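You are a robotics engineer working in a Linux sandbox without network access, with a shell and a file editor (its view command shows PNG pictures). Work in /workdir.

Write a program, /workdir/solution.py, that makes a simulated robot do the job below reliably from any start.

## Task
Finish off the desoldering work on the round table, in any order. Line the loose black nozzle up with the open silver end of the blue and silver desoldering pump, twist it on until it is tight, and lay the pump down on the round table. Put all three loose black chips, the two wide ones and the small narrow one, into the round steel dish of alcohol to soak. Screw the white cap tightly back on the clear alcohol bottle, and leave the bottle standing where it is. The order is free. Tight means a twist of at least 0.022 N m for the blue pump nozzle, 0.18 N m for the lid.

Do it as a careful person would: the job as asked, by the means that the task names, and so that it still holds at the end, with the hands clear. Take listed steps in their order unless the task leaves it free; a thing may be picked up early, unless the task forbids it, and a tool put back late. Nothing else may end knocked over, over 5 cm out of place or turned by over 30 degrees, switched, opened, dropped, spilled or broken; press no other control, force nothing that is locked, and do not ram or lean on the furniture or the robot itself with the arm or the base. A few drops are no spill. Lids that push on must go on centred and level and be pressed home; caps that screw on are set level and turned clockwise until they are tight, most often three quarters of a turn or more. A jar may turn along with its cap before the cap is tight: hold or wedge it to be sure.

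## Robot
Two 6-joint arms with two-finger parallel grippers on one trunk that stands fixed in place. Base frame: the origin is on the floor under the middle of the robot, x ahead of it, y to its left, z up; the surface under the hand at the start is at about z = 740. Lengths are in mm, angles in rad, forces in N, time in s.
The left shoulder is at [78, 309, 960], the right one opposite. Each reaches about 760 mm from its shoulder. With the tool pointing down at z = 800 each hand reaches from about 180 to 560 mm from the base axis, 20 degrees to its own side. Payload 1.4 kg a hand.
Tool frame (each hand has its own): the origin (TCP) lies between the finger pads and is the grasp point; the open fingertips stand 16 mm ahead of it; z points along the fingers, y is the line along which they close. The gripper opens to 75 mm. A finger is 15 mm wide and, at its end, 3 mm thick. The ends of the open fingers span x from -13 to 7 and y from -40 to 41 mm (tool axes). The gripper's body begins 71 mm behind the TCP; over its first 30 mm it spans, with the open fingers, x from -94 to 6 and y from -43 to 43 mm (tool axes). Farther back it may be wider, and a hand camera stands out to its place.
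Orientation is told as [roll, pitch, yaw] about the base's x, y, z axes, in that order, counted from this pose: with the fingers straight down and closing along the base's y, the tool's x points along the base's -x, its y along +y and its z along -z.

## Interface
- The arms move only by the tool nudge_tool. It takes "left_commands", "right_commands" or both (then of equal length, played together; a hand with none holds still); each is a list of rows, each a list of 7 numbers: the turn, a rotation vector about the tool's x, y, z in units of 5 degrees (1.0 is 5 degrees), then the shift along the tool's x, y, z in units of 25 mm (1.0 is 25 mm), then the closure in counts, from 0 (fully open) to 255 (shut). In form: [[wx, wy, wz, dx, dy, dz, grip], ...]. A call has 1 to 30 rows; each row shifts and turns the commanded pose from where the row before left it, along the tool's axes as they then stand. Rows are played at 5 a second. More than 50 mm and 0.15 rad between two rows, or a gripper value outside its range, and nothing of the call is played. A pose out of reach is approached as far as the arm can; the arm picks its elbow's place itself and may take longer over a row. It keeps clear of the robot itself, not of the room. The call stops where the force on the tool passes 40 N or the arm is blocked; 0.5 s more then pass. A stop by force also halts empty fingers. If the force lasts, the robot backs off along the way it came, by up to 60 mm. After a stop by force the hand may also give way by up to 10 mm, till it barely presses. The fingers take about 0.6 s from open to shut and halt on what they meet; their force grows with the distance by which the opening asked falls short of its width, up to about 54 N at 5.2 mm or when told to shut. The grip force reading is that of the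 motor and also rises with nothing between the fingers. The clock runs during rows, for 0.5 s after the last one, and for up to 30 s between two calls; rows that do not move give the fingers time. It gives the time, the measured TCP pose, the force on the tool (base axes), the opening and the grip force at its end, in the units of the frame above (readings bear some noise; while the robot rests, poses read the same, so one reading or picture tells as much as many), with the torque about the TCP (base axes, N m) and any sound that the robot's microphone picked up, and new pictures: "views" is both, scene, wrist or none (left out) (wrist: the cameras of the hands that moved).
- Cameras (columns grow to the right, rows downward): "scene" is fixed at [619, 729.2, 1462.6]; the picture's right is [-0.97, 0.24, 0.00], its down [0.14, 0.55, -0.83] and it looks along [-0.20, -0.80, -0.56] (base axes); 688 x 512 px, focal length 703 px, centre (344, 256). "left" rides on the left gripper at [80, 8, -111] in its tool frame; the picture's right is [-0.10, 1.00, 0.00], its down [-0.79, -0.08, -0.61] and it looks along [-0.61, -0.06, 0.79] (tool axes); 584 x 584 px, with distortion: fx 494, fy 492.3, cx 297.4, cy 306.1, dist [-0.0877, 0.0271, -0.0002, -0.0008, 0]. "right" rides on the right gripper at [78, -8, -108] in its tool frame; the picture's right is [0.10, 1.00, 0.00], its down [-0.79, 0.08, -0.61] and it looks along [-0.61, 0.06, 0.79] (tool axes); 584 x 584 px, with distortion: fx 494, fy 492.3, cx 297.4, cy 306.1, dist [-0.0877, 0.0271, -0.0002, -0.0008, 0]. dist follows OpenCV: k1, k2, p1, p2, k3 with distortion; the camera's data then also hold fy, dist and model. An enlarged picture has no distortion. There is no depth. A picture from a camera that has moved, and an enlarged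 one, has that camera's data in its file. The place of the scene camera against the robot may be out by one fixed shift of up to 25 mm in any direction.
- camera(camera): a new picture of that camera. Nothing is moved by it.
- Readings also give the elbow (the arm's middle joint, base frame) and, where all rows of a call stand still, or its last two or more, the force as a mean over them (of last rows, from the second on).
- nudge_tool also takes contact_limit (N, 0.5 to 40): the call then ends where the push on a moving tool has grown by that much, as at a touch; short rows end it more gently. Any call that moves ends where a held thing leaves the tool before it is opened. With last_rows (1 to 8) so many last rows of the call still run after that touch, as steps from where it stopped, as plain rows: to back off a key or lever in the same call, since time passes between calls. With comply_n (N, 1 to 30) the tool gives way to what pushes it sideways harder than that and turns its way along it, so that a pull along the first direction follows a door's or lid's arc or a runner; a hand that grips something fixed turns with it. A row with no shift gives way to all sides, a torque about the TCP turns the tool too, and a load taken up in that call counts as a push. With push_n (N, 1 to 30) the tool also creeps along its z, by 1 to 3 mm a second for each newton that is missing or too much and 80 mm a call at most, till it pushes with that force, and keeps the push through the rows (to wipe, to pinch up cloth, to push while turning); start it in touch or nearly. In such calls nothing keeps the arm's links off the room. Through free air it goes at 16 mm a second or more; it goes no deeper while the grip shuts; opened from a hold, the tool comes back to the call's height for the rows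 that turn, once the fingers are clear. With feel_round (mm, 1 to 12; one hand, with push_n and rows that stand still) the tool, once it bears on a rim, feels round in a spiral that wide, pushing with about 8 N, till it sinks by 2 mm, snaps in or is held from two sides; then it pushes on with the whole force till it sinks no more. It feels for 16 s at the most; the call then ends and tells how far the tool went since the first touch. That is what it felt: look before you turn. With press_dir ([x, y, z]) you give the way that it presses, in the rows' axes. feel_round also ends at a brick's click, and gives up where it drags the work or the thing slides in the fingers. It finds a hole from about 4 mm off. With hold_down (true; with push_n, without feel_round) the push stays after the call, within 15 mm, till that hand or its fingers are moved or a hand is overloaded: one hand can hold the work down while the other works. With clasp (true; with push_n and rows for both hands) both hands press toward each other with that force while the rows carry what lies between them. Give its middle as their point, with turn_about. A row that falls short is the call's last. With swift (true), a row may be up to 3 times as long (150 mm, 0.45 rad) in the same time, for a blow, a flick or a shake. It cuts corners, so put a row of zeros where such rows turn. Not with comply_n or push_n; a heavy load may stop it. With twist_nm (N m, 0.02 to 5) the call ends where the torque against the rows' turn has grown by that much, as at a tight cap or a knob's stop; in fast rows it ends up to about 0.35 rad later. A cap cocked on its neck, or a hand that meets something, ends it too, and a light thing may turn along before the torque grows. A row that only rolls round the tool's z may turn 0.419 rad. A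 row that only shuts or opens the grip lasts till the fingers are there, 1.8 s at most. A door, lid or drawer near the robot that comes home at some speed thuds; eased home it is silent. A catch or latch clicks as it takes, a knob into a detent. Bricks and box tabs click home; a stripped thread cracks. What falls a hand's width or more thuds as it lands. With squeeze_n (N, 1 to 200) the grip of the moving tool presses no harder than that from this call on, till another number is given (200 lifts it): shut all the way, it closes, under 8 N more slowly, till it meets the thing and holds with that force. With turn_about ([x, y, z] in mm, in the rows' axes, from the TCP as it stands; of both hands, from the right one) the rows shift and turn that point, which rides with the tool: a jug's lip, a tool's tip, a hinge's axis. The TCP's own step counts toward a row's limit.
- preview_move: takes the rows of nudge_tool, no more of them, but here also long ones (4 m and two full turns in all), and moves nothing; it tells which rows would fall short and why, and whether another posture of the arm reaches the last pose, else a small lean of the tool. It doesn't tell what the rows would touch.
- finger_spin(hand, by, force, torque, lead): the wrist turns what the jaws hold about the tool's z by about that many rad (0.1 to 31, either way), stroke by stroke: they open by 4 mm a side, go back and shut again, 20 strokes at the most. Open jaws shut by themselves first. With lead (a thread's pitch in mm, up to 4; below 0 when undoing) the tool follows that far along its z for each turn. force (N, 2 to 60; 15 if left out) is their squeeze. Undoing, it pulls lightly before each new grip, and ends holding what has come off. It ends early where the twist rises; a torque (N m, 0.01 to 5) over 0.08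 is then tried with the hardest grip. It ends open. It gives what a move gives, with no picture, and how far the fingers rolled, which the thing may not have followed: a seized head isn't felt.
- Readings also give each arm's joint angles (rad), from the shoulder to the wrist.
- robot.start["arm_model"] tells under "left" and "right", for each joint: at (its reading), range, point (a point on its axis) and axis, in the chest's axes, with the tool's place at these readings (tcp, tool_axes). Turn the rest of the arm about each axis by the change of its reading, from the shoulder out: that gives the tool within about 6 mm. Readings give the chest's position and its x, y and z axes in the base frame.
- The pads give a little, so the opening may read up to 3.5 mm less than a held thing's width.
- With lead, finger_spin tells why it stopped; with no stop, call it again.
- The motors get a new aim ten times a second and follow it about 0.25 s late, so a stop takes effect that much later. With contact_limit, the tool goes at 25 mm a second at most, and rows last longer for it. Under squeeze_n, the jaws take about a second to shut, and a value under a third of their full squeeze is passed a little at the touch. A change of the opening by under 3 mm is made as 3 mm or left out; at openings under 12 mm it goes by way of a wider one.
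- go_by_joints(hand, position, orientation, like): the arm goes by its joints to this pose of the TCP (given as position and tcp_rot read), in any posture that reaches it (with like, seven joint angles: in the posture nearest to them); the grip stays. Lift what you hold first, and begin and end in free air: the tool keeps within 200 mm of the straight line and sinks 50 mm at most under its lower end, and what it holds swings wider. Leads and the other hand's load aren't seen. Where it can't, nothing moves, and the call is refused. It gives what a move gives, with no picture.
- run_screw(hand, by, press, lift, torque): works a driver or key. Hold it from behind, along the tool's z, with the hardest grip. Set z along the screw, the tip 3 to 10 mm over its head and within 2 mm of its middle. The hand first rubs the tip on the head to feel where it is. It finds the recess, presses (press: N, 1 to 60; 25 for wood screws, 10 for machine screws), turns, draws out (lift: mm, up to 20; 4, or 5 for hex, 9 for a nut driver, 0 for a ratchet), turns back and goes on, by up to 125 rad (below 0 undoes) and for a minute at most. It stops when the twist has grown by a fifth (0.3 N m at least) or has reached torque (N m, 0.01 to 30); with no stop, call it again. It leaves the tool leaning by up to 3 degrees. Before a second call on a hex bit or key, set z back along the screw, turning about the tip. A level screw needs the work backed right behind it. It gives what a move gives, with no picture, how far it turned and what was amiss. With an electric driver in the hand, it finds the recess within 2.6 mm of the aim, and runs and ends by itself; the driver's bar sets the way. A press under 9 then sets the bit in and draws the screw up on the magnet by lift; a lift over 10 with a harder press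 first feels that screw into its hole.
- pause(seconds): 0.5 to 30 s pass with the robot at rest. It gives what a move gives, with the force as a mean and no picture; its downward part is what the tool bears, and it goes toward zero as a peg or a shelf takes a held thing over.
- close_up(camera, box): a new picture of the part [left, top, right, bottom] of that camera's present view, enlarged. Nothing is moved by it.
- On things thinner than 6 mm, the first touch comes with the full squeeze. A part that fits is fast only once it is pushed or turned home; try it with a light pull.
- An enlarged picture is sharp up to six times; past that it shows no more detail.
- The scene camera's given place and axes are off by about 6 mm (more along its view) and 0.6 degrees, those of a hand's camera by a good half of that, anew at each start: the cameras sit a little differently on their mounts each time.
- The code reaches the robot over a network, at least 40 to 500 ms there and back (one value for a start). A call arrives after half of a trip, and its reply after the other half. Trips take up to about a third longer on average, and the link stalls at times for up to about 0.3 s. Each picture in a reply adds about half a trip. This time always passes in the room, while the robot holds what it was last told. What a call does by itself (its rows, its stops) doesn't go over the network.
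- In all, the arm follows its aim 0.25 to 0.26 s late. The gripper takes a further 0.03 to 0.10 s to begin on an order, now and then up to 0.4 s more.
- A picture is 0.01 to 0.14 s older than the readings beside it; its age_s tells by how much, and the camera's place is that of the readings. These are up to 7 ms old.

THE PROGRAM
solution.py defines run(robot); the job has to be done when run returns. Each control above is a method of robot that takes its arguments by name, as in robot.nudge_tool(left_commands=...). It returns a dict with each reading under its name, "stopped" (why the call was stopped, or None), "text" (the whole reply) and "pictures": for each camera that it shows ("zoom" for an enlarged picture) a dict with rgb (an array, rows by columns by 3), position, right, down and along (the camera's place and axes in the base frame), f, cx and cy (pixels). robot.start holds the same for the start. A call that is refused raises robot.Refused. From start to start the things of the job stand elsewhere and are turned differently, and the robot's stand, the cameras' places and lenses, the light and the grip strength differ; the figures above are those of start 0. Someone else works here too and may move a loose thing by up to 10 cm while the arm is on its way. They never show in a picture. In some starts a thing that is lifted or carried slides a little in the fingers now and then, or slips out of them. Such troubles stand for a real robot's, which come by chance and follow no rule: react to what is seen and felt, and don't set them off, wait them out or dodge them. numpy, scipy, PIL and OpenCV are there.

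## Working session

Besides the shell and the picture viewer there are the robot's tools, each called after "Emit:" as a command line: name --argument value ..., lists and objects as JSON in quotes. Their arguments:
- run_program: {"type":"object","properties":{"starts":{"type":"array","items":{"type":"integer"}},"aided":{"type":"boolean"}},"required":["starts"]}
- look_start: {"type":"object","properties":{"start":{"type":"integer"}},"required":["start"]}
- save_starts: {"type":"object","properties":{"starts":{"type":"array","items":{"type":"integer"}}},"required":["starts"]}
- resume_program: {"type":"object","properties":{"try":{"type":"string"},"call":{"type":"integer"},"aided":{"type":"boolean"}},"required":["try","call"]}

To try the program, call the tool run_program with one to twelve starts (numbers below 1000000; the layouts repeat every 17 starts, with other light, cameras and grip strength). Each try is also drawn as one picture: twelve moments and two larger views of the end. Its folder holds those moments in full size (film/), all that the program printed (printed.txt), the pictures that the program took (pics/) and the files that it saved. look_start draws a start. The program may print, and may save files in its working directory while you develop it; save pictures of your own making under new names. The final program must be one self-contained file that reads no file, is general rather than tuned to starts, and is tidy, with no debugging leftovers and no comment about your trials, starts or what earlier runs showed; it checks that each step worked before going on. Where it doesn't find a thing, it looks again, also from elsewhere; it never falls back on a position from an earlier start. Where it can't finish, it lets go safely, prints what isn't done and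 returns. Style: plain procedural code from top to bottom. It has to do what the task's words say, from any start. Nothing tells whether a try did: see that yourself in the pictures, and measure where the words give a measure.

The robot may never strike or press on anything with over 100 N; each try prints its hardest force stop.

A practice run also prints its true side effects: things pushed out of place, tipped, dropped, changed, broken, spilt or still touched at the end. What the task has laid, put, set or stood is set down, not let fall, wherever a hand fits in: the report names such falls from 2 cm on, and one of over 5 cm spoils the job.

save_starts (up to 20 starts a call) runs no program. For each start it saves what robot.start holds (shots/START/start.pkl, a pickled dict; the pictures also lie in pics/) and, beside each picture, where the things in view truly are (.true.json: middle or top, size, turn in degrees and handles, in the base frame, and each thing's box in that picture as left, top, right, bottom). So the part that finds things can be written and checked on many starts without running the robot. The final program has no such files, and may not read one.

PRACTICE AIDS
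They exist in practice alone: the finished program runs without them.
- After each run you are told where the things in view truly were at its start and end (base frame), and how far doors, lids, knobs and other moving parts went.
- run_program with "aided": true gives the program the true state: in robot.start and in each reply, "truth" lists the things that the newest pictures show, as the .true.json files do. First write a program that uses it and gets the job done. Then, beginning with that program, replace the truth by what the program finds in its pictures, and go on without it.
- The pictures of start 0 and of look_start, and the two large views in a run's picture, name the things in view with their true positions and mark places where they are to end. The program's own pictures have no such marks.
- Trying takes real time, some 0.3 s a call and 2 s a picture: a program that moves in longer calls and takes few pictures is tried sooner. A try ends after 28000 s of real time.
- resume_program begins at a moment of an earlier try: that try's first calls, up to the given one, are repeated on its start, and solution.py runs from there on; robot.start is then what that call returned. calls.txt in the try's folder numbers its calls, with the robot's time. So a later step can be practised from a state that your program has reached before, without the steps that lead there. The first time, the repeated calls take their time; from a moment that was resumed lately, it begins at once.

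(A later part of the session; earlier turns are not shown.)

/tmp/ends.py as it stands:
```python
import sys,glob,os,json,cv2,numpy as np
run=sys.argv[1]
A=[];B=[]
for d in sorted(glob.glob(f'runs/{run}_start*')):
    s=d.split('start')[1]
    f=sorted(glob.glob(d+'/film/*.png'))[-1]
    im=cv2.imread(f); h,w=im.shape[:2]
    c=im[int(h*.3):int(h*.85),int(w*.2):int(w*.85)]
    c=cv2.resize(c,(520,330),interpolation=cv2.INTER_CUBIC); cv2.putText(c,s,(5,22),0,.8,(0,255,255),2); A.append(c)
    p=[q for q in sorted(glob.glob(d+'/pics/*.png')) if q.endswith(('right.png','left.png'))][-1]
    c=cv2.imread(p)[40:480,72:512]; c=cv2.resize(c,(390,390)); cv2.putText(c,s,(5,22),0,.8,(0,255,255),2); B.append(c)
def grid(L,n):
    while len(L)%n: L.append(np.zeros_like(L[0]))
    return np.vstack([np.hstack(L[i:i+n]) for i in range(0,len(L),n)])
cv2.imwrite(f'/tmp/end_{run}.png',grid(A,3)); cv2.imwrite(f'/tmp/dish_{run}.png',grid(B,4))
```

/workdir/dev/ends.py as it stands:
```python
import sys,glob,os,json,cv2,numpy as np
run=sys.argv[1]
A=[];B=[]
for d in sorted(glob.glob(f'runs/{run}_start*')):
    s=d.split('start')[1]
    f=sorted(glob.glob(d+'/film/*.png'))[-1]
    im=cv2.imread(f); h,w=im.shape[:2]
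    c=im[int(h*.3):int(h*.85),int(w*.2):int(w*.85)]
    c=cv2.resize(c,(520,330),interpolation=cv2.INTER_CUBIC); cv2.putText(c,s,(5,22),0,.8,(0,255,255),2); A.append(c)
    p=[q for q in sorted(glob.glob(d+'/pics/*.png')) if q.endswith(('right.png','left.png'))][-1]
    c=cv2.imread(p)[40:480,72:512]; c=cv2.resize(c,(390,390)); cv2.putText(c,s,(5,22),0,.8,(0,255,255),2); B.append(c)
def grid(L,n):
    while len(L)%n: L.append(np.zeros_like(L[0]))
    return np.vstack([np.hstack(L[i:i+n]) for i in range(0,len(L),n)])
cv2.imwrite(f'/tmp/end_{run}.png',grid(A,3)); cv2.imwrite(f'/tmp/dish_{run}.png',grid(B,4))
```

Emit:
run_program --starts '[546,547,548,549,550,551,552,553,554,555,557,559]'

```text
start 546: the program ran to its end; ended at 662 s after 333 calls; force stops 0; side effects: none; picture: runs/051_start546/film.png
truly, at the start (base frame, mm): alcohol bottle middle [402.0, 195.0, 806.0], turned 1.0 degrees; salvaged KVM3618T driver chip middle [372.0, -82.0, 742.0], turned 101.0 degrees; wash dish middle [481.0, -99.0, 763.0], turned -45.0 degrees; salvaged KVM3618 driver chip middle [408.0, -202.0, 742.0], turned -112.0 degrees; logic chip middle [383.0, -4.0, 743.0], turned -127.0 degrees; blue desoldering pump middle [348.0, 21.0, 750.0], turned -52.0 degrees; round table top [495.0, 0.0, 740.0], turned -45.0 degrees; lid middle [255.0, 71.0, 748.0], turned -45.0 degrees; blue pump release button middle [360.0, 30.0, 761.0], slid to -0.0 (shut 0.0, open 2.0); blue pump plunger middle [399.0, 60.0, 753.0], slid to -0.0 (shut 0.0, open 26.0); blue pump nozzle middle [297.0, -85.0, 753.0], turned -45.0 degrees; newspaper middle [586.0, 100.0, 744.0], its own corners [[427.0, 76.0, 740.0], [454.0, 46.0, 740.0], [652.0, 227.0, 740.0], [626.0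, 256.0, 740.0]], 57% lying open
truly, at the end (base frame, mm): alcohol bottle middle [403.0, 194.0, 806.0], turned -2.0 degrees; salvaged KVM3618T driver chip middle [481.0, -83.0, 746.0], turned 178.0 degrees; wash dish middle [481.0, -99.0, 763.0], turned -45.0 degrees; logic chip middle [501.0, -103.0, 747.0], turned -97.0 degrees; blue desoldering pump middle [351.0, 20.0, 750.0], turned -51.0 degrees; round table top [495.0, 0.0, 740.0], turned -45.0 degrees; lid middle [403.0, 194.0, 868.0], turned 24.0 degrees
truly, parts that move: blue pump release button slides from 0 (shut) to 2 (open) mm: -0 at the start, -0 to -0 on the way, -0 at the end; blue pump plunger slides from 0 (shut) to 26 (open) mm: -0 at the start, -0 to -0 on the way, -0 at the end
All steps are done.

start 547: the program ran to its end; ended at 640 s after 359 calls; force stops 0; side effects: none; picture: runs/051_start547/film.png
truly, at the start (base frame, mm): alcohol bottle middle [450.0, 205.0, 806.0], turned -102.0 degrees; salvaged KVM3618T driver chip middle [406.0, -97.0, 742.0], turned -119.0 degrees; wash dish middle [465.0, 6.0, 763.0], turned 49.0 degrees; salvaged KVM3618 driver chip middle [482.0, -187.0, 742.0], turned -61.0 degrees; logic chip middle [454.0, -114.0, 743.0], turned 163.0 degrees; blue desoldering pump middle [384.0, 56.0, 750.0], turned -52.0 degrees; round table top [530.0, 36.0, 740.0], turned -45.0 degrees; blue pump nozzle middle [332.0, -49.0, 753.0], turned -45.0 degrees; blue pump release button middle [395.0, 65.0, 761.0], slid to -0.0 (shut 0.0, open 2.0); lid middle [290.0, 106.0, 748.0], turned -45.0 degrees; blue pump plunger middle [434.0, 95.0, 753.0], slid to -0.0 (shut 0.0, open 26.0); blue soldering iron middle [624.0, -161.0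, 755.0], turned -97.0 degrees; white pocket screwdriver middle [650.0, -39.0, 746.0], turned 174.0 degrees
truly, at the end (base frame, mm): alcohol bottle middle [449.0, 205.0, 806.0], turned -111.0 degrees; salvaged KVM3618T driver chip middle [466.0, -9.0, 748.0], turned -18.0 degrees; wash dish middle [465.0, 6.0, 763.0], turned 49.0 degrees; blue desoldering pump middle [385.0, 57.0, 750.0], turned -52.0 degrees; round table top [530.0, 36.0, 740.0], turned -45.0 degrees; lid middle [449.0, 205.0, 868.0], turned 20.0 degrees
truly, parts that move: blue pump release button slides from 0 (shut) to 2 (open) mm: -0 at the start, -0 to -0 on the way, -0 at the end; blue pump plunger slides from 0 (shut) to 26 (open) mm: -0 at the start, -0 to -0 on the way, -0 at the end; green pump plunger slides from 0 (shut) to 26 (open) mm: -0 at the start, -0 to -0 on the way, -0 at the end
All steps are done.

start 548: the program ran to its end; ended at 575 s after 324 calls; force stops 0; side effects: none; picture: runs/051_start548/film.png
truly, at the start (base frame, mm): alcohol bottle middle [402.0, 99.0, 806.0], turned 107.0 degrees; salvaged KVM3618T driver chip middle [404.0, -201.0, 742.0], turned 105.0 degrees; wash dish middle [462.0, -148.0, 763.0], turned 52.0 degrees; salvaged KVM3618 driver chip middle [492.0, -262.0, 742.0], turned -46.0 degrees; logic chip middle [431.0, -86.0, 743.0], turned 40.0 degrees; blue desoldering pump middle [384.0, -14.0, 750.0], turned -52.0 degrees; round table top [530.0, -35.0, 740.0], turned -45.0 degrees; blue pump nozzle middle [332.0, -120.0, 753.0], turned -45.0 degrees; blue pump release button middle [395.0, -6.0, 761.0], slid to -0.0 (shut 0.0, open 2.0); lid middle [290.0, 35.0, 748.0], turned -45.0 degrees;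 blue pump plunger middle [434.0, 24.0, 753.0], slid to -0.0 (shut 0.0, open 26.0); blue soldering iron middle [624.0, -232.0, 755.0], turned -97.0 degrees; white pocket screwdriver middle [650.0, -110.0, 746.0], turned 174.0 degrees
truly, at the end (base frame, mm): alcohol bottle middle [400.0, 96.0, 806.0], turned 108.0 degrees; salvaged KVM3618T driver chip middle [475.0, -139.0, 749.0], turned 134.0 degrees; wash dish middle [462.0, -148.0, 763.0], turned 52.0 degrees; logic chip middle [451.0, -125.0, 747.0], turned -148.0 degrees; blue desoldering pump middle [388.0, -20.0, 750.0], turned -51.0 degrees; round table top [530.0, -35.0, 740.0], turned -45.0 degrees
truly, parts that move: blue pump release button slides from 0 (shut) to 2 (open) mm: -0 at the start, -0 to -0 on the way, -0 at the end; blue pump plunger slides from 0 (shut) to 26 (open) mm: -0 at the start, -0 to -0 on the way, -0 at the end; green pump plunger slides from 0 (shut) to 26 (open) mm: -0 at the start, -0 to -0 on the way, -0 at the end
All steps are done.

start 549: the program ran to its end; ended at 601 s after 309 calls; force stops 0; side effects: none; picture: runs/051_start549/film.png
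truly, at the start (base frame, mm): alcohol bottle middle [449.0, 230.0, 806.0], turned -18.0 degrees; salvaged KVM3618T driver chip middle [506.0, -222.0, 742.0], turned -103.0 degrees; wash dish middle [437.0, -18.0, 763.0], turned -132.0 degrees; salvaged KVM3618 driver chip middle [470.0, -181.0, 742.0], turned 121.0 degrees; logic chip middle [476.0, -128.0, 743.0], turned 124.0 degrees; blue desoldering pump middle [384.0, 56.0, 750.0], turned -52.0 degrees; round table top [530.0, 35.0, 740.0], turned -45.0 degrees; blue pump nozzle middle [332.0, -49.0, 753.0], turned -45.0 degrees; blue pump release button middle [395.0, 65.0, 761.0], slid to -0.0 (shut 0.0, open 2.0); lid middle [290.0, 106.0, 748.0], turned -45.0 degrees; blue pump plunger middle [434.0, 95.0, 753.0], slid to -0.0 (shut 0.0, open 26.0); blue soldering iron middle [624.0, -161.0, 755.0], turned -97.0 degrees; white pocket screwdriver middle [650.0, -39.0, 746.0], turned 174.0 degrees
truly, at the end (base frame, mm): alcohol bottle middle [451.0, 227.0, 806.0], turned -18.0 degrees; wash dish middle [437.0, -18.0, 763.0], turned -133.0 degrees; blue desoldering pump middle [377.0, 58.0, 750.0], turned -53.0 degrees; round table top [530.0, 35.0, 740.0], turned -45.0 degrees; lid middle [451.0, 227.0, 868.0], turned 22.0 degrees
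truly, parts that move: blue pump release button slides from 0 (shut) to 2 (open) mm: -0 at the start, -0 to -0 on the way, -0 at the end; blue pump plunger slides from 0 (shut) to 26 (open) mm: -0 at the start, -0 to -0 on the way, -0 at the end; green pump plunger slides from 0 (shut) to 26 (open) mm: -0 at the start, -0 to -0 on the way, -0 at the end; green pump release button slides from 0 (shut) to 2 (open) mm: -0 at the start, -0 to -0 on the way, -0 at the end
All steps are done.

start 550: the program ran to its end; ended at 603 s after 314 calls; force stops 0; side effects: none; picture: runs/051_start550/film.png
truly, at the start (base frame, mm): alcohol bottle middle [415.0, 194.0, 806.0], turned 32.0 degrees; salvaged KVM3618T driver chip middle [455.0, -132.0, 742.0], turned -43.0 degrees; wash dish middle [467.0, -13.0, 763.0], turned 3.0 degrees; salvaged KVM3618 driver chip middle [489.0, -215.0, 742.0], turned -8.0 degrees; logic chip middle [374.0, -97.0, 743.0], turned -66.0 degrees; blue desoldering pump middle [384.0, 56.0, 750.0], turned -52.0 degrees; round table top [530.0, 35.0, 740.0], turned -45.0 degrees; blue pump nozzle middle [332.0, -49.0, 753.0], turned -45.0 degrees; blue pump release button middle [395.0, 65.0, 761.0], slid to -0.0 (shut 0.0, open 2.0); lid middle [290.0, 106.0, 748.0], turned -45.0 degrees; blue pump plunger middle [434.0, 95.0, 753.0], slid to -0.0 (shut 0.0, open 26.0)
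truly, at the end (base frame, mm): alcohol bottle middle [415.0, 190.0, 806.0], turned 31.0 degrees; wash dish middle [466.0, -13.0, 763.0], turned 3.0 degrees; logic chip middle [478.0, -36.0, 747.0], turned 6.0 degrees; blue desoldering pump middle [385.0, 55.0, 750.0], turned -52.0 degrees; round table top [530.0, 35.0, 740.0], turned -45.0 degrees; lid middle [415.0, 190.0, 868.0], turned 37.0 degrees
truly, parts that move: blue pump release button slides from 0 (shut) to 2 (open) mm: -0 at the start, -0 to -0 on the way, -0 at the end; blue pump plunger slides from 0 (shut) to 26 (open) mm: -0 at the start, -0 to -0 on the way, -0 at the end
All steps are done.

start 551: the program ran to its end; ended at 664 s after 366 calls; force stops 0; side effects: none; picture: runs/051_start551/film.png
truly, at the start (base frame, mm): alcohol bottle middle [490.0, 130.0, 806.0], turned 3.0 degrees; salvaged KVM3618T driver chip middle [451.0, -67.0, 742.0], turned 90.0 degrees; wash dish middle [520.0, -107.0, 763.0], turned -140.0 degrees; salvaged KVM3618 driver chip middle [507.0, -225.0, 742.0], turned -158.0 degrees; logic chip middle [413.0, -110.0, 743.0], turned 36.0 degrees; blue desoldering pump middle [419.0, 21.0, 750.0], turned -52.0 degrees; round table top [566.0, 0.0, 740.0], turned -45.0 degrees; blue pump nozzle middle [368.0, -85.0, 753.0], turned -45.0 degrees; blue pump release button middle [430.0, 30.0, 761.0], slid to -0.0 (shut 0.0, open 2.0); lid middle [325.0, 71.0, 748.0], turned -45.0 degrees; blue pump plunger middle [469.0, 60.0, 753.0], slid to -0.0 (shut 0.0, open 26.0)
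truly, at the end (base frame, mm): alcohol bottle middle [489.0, 127.0, 806.0], turned 1.0 degrees; salvaged KVM3618T driver chip middle [517.0, -95.0, 746.0], turned -170.0 degrees; wash dish middle [520.0, -107.0, 763.0], turned -140.0 degrees; logic chip middle [546.0, -107.0, 747.0], turned 115.0 degrees; blue desoldering pump middle [421.0, 21.0, 750.0], turned -53.0 degrees; round table top [566.0, 0.0, 740.0], turned -45.0 degrees
truly, parts that move: blue pump release button slides from 0 (shut) to 2 (open) mm: -0 at the start, -0 to -0 on the way, -0 at the end; blue pump plunger slides from 0 (shut) to 26 (open) mm: -0 at the start, -0 to -0 on the way, -0 at the end
An attempt to put a wide chip into the dish failed: the wide chip is not where it was.
All steps are done.

start 552: the program ran to its end; ended at 693 s after 409 calls; force stops 0; side effects: none; picture: runs/051_start552/film.png
truly, at the start (base frame, mm): alcohol bottle middle [512.0, 117.0, 806.0], turned 123.0 degrees; salvaged KVM3618T driver chip middle [529.0, -233.0, 742.0], turned -76.0 degrees; wash dish middle [587.0, -134.0, 763.0], turned -45.0 degrees; salvaged KVM3618 driver chip middle [582.0, -293.0, 742.0], turned 19.0 degrees; logic chip middle [499.0, -122.0, 743.0], turned -137.0 degrees; blue desoldering pump middle [454.0, -14.0, 750.0], turned -52.0 degrees; round table top [601.0, -35.0, 740.0], turned -45.0 degrees; blue pump nozzle middle [403.0, -120.0, 753.0], turned -45.0 degrees; lid middle [361.0, 35.0, 748.0], turned -45.0 degrees; blue pump release button middle [466.0, -6.0, 761.0], slid to -0.0 (shut 0.0, open 2.0); blue pump plunger middle [505.0, 24.0, 753.0], slid to -0.0 (shut 0.0, open 26.0)
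truly, at the end (base frame, mm): alcohol bottle middle [514.0, 118.0, 806.0], turned 122.0 degrees; salvaged KVM3618T driver chip middle [575.0, -126.0, 749.0], turned -69.0 degrees; wash dish middle [587.0, -134.0, 763.0], turned -45.0 degrees; salvaged KVM3618 driver chip middle [598.0, -132.0, 746.0], turned 66.0 degrees; logic chip middle [585.0, -158.0, 747.0], turned 168.0 degrees; blue desoldering pump middle [458.0, -15.0, 750.0], turned -53.0 degrees; round table top [601.0, -35.0, 740.0], turned -45.0 degrees
truly, parts that move: blue pump release button slides from 0 (shut) to 2 (open) mm: -0 at the start, -0 to -0 on the way, -0 at the end; blue pump plunger slides from 0 (shut) to 26 (open) mm: -0 at the start, -0 to -0 on the way, -0 at the end; green pump plunger slides from 0 (shut) to 26 (open) mm: -0 at the start, -0 to -0 on the way, -0 at the end
An attempt to put a wide chip into the dish failed: the fingers missed the wide chip.
All steps are done.

start 553: the program ran to its end; ended at 645 s after 346 calls; force stops 0; side effects: none; picture: runs/051_start553/film.png
truly, at the start (base frame, mm): alcohol bottle middle [422.0, 192.0, 806.0], turned -84.0 degrees; salvaged KVM3618T driver chip middle [390.0, -37.0, 742.0], turned 1.0 degrees; wash dish middle [516.0, -64.0, 763.0], turned -45.0 degrees; salvaged KVM3618 driver chip middle [375.0, -107.0, 742.0], turned -79.0 degrees; logic chip middle [448.0, -23.0, 743.0], turned 6.0 degrees; blue desoldering pump middle [384.0, 56.0, 750.0], turned -52.0 degrees; round table top [530.0, 35.0, 740.0], turned -45.0 degrees; blue pump nozzle middle [332.0, -49.0, 753.0], turned -45.0 degrees; blue pump release button middle [395.0, 65.0, 761.0], slid to -0.0 (shut 0.0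, open 2.0); lid middle [290.0, 106.0, 748.0], turned -45.0 degrees; blue pump plunger middle [434.0, 95.0, 753.0], slid to -0.0 (shut 0.0, open 26.0)
truly, at the end (base frame, mm): alcohol bottle middle [423.0, 189.0, 806.0], turned -84.0 degrees; salvaged KVM3618T driver chip middle [515.0, -46.0, 748.0], turned -33.0 degrees; wash dish middle [516.0, -64.0, 763.0], turned -45.0 degrees; logic chip middle [541.0, -65.0, 747.0], turned -74.0 degrees; blue desoldering pump middle [383.0, 57.0, 750.0], turned -54.0 degrees; round table top [530.0, 35.0, 740.0], turned -45.0 degrees; lid middle [423.0, 189.0, 868.0], turned 36.0 degrees
truly, parts that move: blue pump release button slides from 0 (shut) to 2 (open) mm: -0 at the start, -0 to -0 on the way, -0 at the end; blue pump plunger slides from 0 (shut) to 26 (open) mm: -0 at the start, -0 to -0 on the way, -0 at the end; green pump plunger slides from 0 (shut) to 26 (open) mm: -0 at the start, -0 to -0 on the way, -0 at the end
An attempt to put a wide chip into the dish failed: the wide chip is not where it was.
All steps are done.

start 554: the program ran to its end; ended at 588 s after 364 calls; force stops 0; side effects: none; picture: runs/051_start554/film.png
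truly, at the start (base frame, mm): alcohol bottle middle [464.0, 187.0, 806.0], turned 113.0 degrees; salvaged KVM3618T driver chip middle [459.0, -117.0, 742.0], turned 94.0 degrees; wash dish middle [542.0, -50.0, 763.0], turned 130.0 degrees; salvaged KVM3618 driver chip middle [511.0, -172.0, 742.0], turned 9.0 degrees; logic chip middle [476.0, -22.0, 743.0], turned 21.0 degrees; blue desoldering pump middle [454.0, 56.0, 750.0], turned -52.0 degrees; round table top [601.0, 36.0, 740.0], turned -45.0 degrees; blue pump nozzle middle [403.0, -49.0, 753.0], turned -45.0 degrees; lid middle [361.0, 106.0, 748.0], turned -45.0 degrees; blue pump release button middle [466.0, 65.0, 761.0], slid to -0.0 (shut 0.0, open 2.0); blue pump plunger middle [505.0, 95.0, 753.0], slid to -0.0 (shut 0.0, open 26.0)
truly, at the end (base frame, mm): alcohol bottle middle [463.0, 186.0, 806.0], turned 111.0 degrees; wash dish middle [542.0, -50.0, 763.0], turned 130.0 degrees; salvaged KVM3618 driver chip middle [536.0, -34.0, 749.0], turned -107.0 degrees; logic chip middle [536.0, -73.0, 747.0], turned 94.0 degrees; blue desoldering pump middle [457.0, 55.0, 750.0], turned -54.0 degrees; round table top [601.0, 36.0, 740.0], turned -45.0 degrees
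truly, parts that move: blue pump release button slides from 0 (shut) to 2 (open) mm: -0 at the start, -0 to -0 on the way, -0 at the end; blue pump plunger slides from 0 (shut) to 26 (open) mm: -0 at the start, -0 to -0 on the way, -0 at the end; green pump plunger slides from 0 (shut) to 26 (open) mm: -0 at the start, -0 to -0 on the way, -0 at the end
All steps are done.

start 555: the program ran to its end; ended at 636 s after 332 calls; force stops 0; side effects: none; picture: runs/051_start555/film.png
truly, at the start (base frame, mm): alcohol bottle middle [385.0, 107.0, 806.0], turned -52.0 degrees; salvaged KVM3618T driver chip middle [419.0, -53.0, 742.0], turned 50.0 degrees; wash dish middle [504.0, -76.0, 763.0], turned -157.0 degrees; salvaged KVM3618 driver chip middle [401.0, -125.0, 742.0], turned -158.0 degrees; logic chip middle [334.0, -51.0, 743.0], turned -13.0 degrees; blue desoldering pump middle [419.0, 21.0, 750.0], turned -52.0 degrees; round table top [566.0, 0.0, 740.0], turned -45.0 degrees; lid middle [325.0, 71.0, 748.0], turned -45.0 degrees; blue pump nozzle middle [368.0, -85.0, 753.0], turned -45.0 degrees; blue pump release button middle [430.0, 30.0, 761.0], slid to -0.0 (shut 0.0, open 2.0); blue pump plunger middle [469.0, 60.0, 753.0], slid to -0.0 (shut 0.0, open 26.0); newspaper middle [657.0, 100.0, 744.0], its own corners [[498.0, 76.0, 740.0], [524.0, 46.0, 740.0], [722.0, 227.0, 740.0], [697.0, 256.0, 740.0]], 57% lying open; blue soldering iron middle [659.0, -197.0, 755.0], turned -97.0 degrees; white pocket screwdriver middle [686.0, -75.0, 746.0], turned 174.0 degrees
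truly, at the end (base frame, mm): alcohol bottle middle [383.0, 105.0, 806.0], turned -59.0 degrees; salvaged KVM3618T driver chip middle [485.0, -69.0, 746.0], turned 171.0 degrees; wash dish middle [503.0, -78.0, 763.0], turned -159.0 degrees; salvaged KVM3618 driver chip middle [513.0, -91.0, 748.0], turned 45.0 degrees; logic chip middle [514.0, -50.0, 747.0], turned -177.0 degrees; blue desoldering pump middle [486.0, 101.0, 750.0], turned -18.0 degrees; round table top [566.0, 0.0, 740.0], turned -45.0 degrees
truly, parts that move: blue pump release button slides from 0 (shut) to 2 (open) mm: -0 at the start, -0 to -0 on the way, -0 at the end; blue pump plunger slides from 0 (shut) to 26 (open) mm: -0 at the start, -0 to -0 on the way, -0 at the end; green pump plunger slides from 0 (shut) to 26 (open) mm: -0 at the start, -0 to -0 on the way, -0 at the end
All steps are done.

start 557: the program ran to its end; ended at 612 s after 362 calls; force stops 0; side effects: none; picture: runs/051_start557/film.png
truly, at the start (base frame, mm): alcohol bottle middle [496.0, 277.0, 806.0], turned 62.0 degrees; salvaged KVM3618T driver chip middle [509.0, 41.0, 742.0], turned -158.0 degrees; wash dish middle [552.0, -28.0, 763.0], turned -45.0 degrees; salvaged KVM3618 driver chip middle [502.0, -129.0, 742.0], turned 48.0 degrees; logic chip middle [512.0, -86.0, 743.0], turned -45.0 degrees; blue desoldering pump middle [419.0, 92.0, 750.0], turned -52.0 degrees; round table top [566.0, 71.0, 740.0], turned -45.0 degrees; blue pump nozzle middle [368.0, -14.0, 753.0], turned -45.0 degrees; lid middle [325.0, 142.0, 748.0], turned -45.0 degrees; blue pump release button middle [430.0, 101.0, 761.0], slid to -0.0 (shut 0.0, open 2.0); blue pump plunger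 middle [469.0, 131.0, 753.0], slid to -0.0 (shut 0.0, open 26.0)
truly, at the end (base frame, mm): alcohol bottle middle [497.0, 274.0, 806.0], turned 61.0 degrees; salvaged KVM3618T driver chip middle [546.0, -40.0, 746.0], turned -145.0 degrees; wash dish middle [552.0, -28.0, 763.0], turned -45.0 degrees; salvaged KVM3618 driver chip middle [552.0, -7.0, 749.0], turned 86.0 degrees; logic chip middle [572.0, -28.0, 747.0], turned 46.0 degrees; blue desoldering pump middle [419.0, 91.0, 750.0], turned -52.0 degrees; round table top [566.0, 71.0, 740.0], turned -45.0 degrees; lid middle [497.0, 274.0, 868.0], turned -3.0 degrees
truly, parts that move: blue pump release button slides from 0 (shut) to 2 (open) mm: -0 at the start, -0 to -0 on the way, -0 at the end; blue pump plunger slides from 0 (shut) to 26 (open) mm: -0 at the start, -0 to -0 on the way, -0 at the end; green pump plunger slides from 0 (shut) to 26 (open) mm: -0 at the start, -0 to -0 on the way, -0 at the end; green pump release button slides from 0 (shut) to 2 (open) mm: -0 at the start, -0 to -0 on the way, -0 at the end
All steps are done.

start 559: the program ran to its end; ended at 662 s after 322 calls; force stops 0; side effects: none; picture: runs/051_start559/film.png
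truly, at the start (base frame, mm): alcohol bottle middle [429.0, 79.0, 806.0], turned -91.0 degrees; salvaged KVM3618T driver chip middle [509.0, -164.0, 742.0], turned 127.0 degrees; wash dish middle [574.0, -100.0, 763.0], turned -127.0 degrees; salvaged KVM3618 driver chip middle [554.0, -282.0, 742.0], turned -151.0 degrees; logic chip middle [485.0, -115.0, 743.0], turned 151.0 degrees; blue desoldering pump middle [454.0, -14.0, 750.0], turned -52.0 degrees; round table top [601.0, -35.0, 740.0], turned -45.0 degrees; blue pump nozzle middle [403.0, -120.0, 753.0], turned -45.0 degrees; lid middle [361.0, 35.0, 748.0], turned -45.0 degrees; blue pump plunger middle [505.0, 24.0, 753.0], slid to -0.0 (shut 0.0, open 26.0)
truly, at the end (base frame, mm): alcohol bottle middle [427.0, 76.0, 806.0], turned -98.0 degrees; salvaged KVM3618T driver chip middle [590.0, -100.0, 746.0], turned 82.0 degrees; wash dish middle [574.0, -100.0, 763.0], turned -127.0 degrees; logic chip middle [562.0, -125.0, 748.0], turned 141.0 degrees; blue desoldering pump middle [453.0, -11.0, 750.0], turned -53.0 degrees; round table top [601.0, -35.0, 740.0], turned -45.0 degrees
truly, parts that move: blue pump plunger slides from 0 (shut) to 26 (open) mm: -0 at the start, -0 to -0 on the way, -0 at the end; blue pump release button slides from 0 (shut) to 2 (open) mm: -0 at the start, -0 to -0 on the way, -0 at the end; green pump plunger slides from 0 (shut) to 26 (open) mm: -0 at the start, -0 to -0 on the way, -0 at the end
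All steps are done.
```

```bash
cd /workdir; python3 dev/ends.py 051
```

```text
(no output)
```

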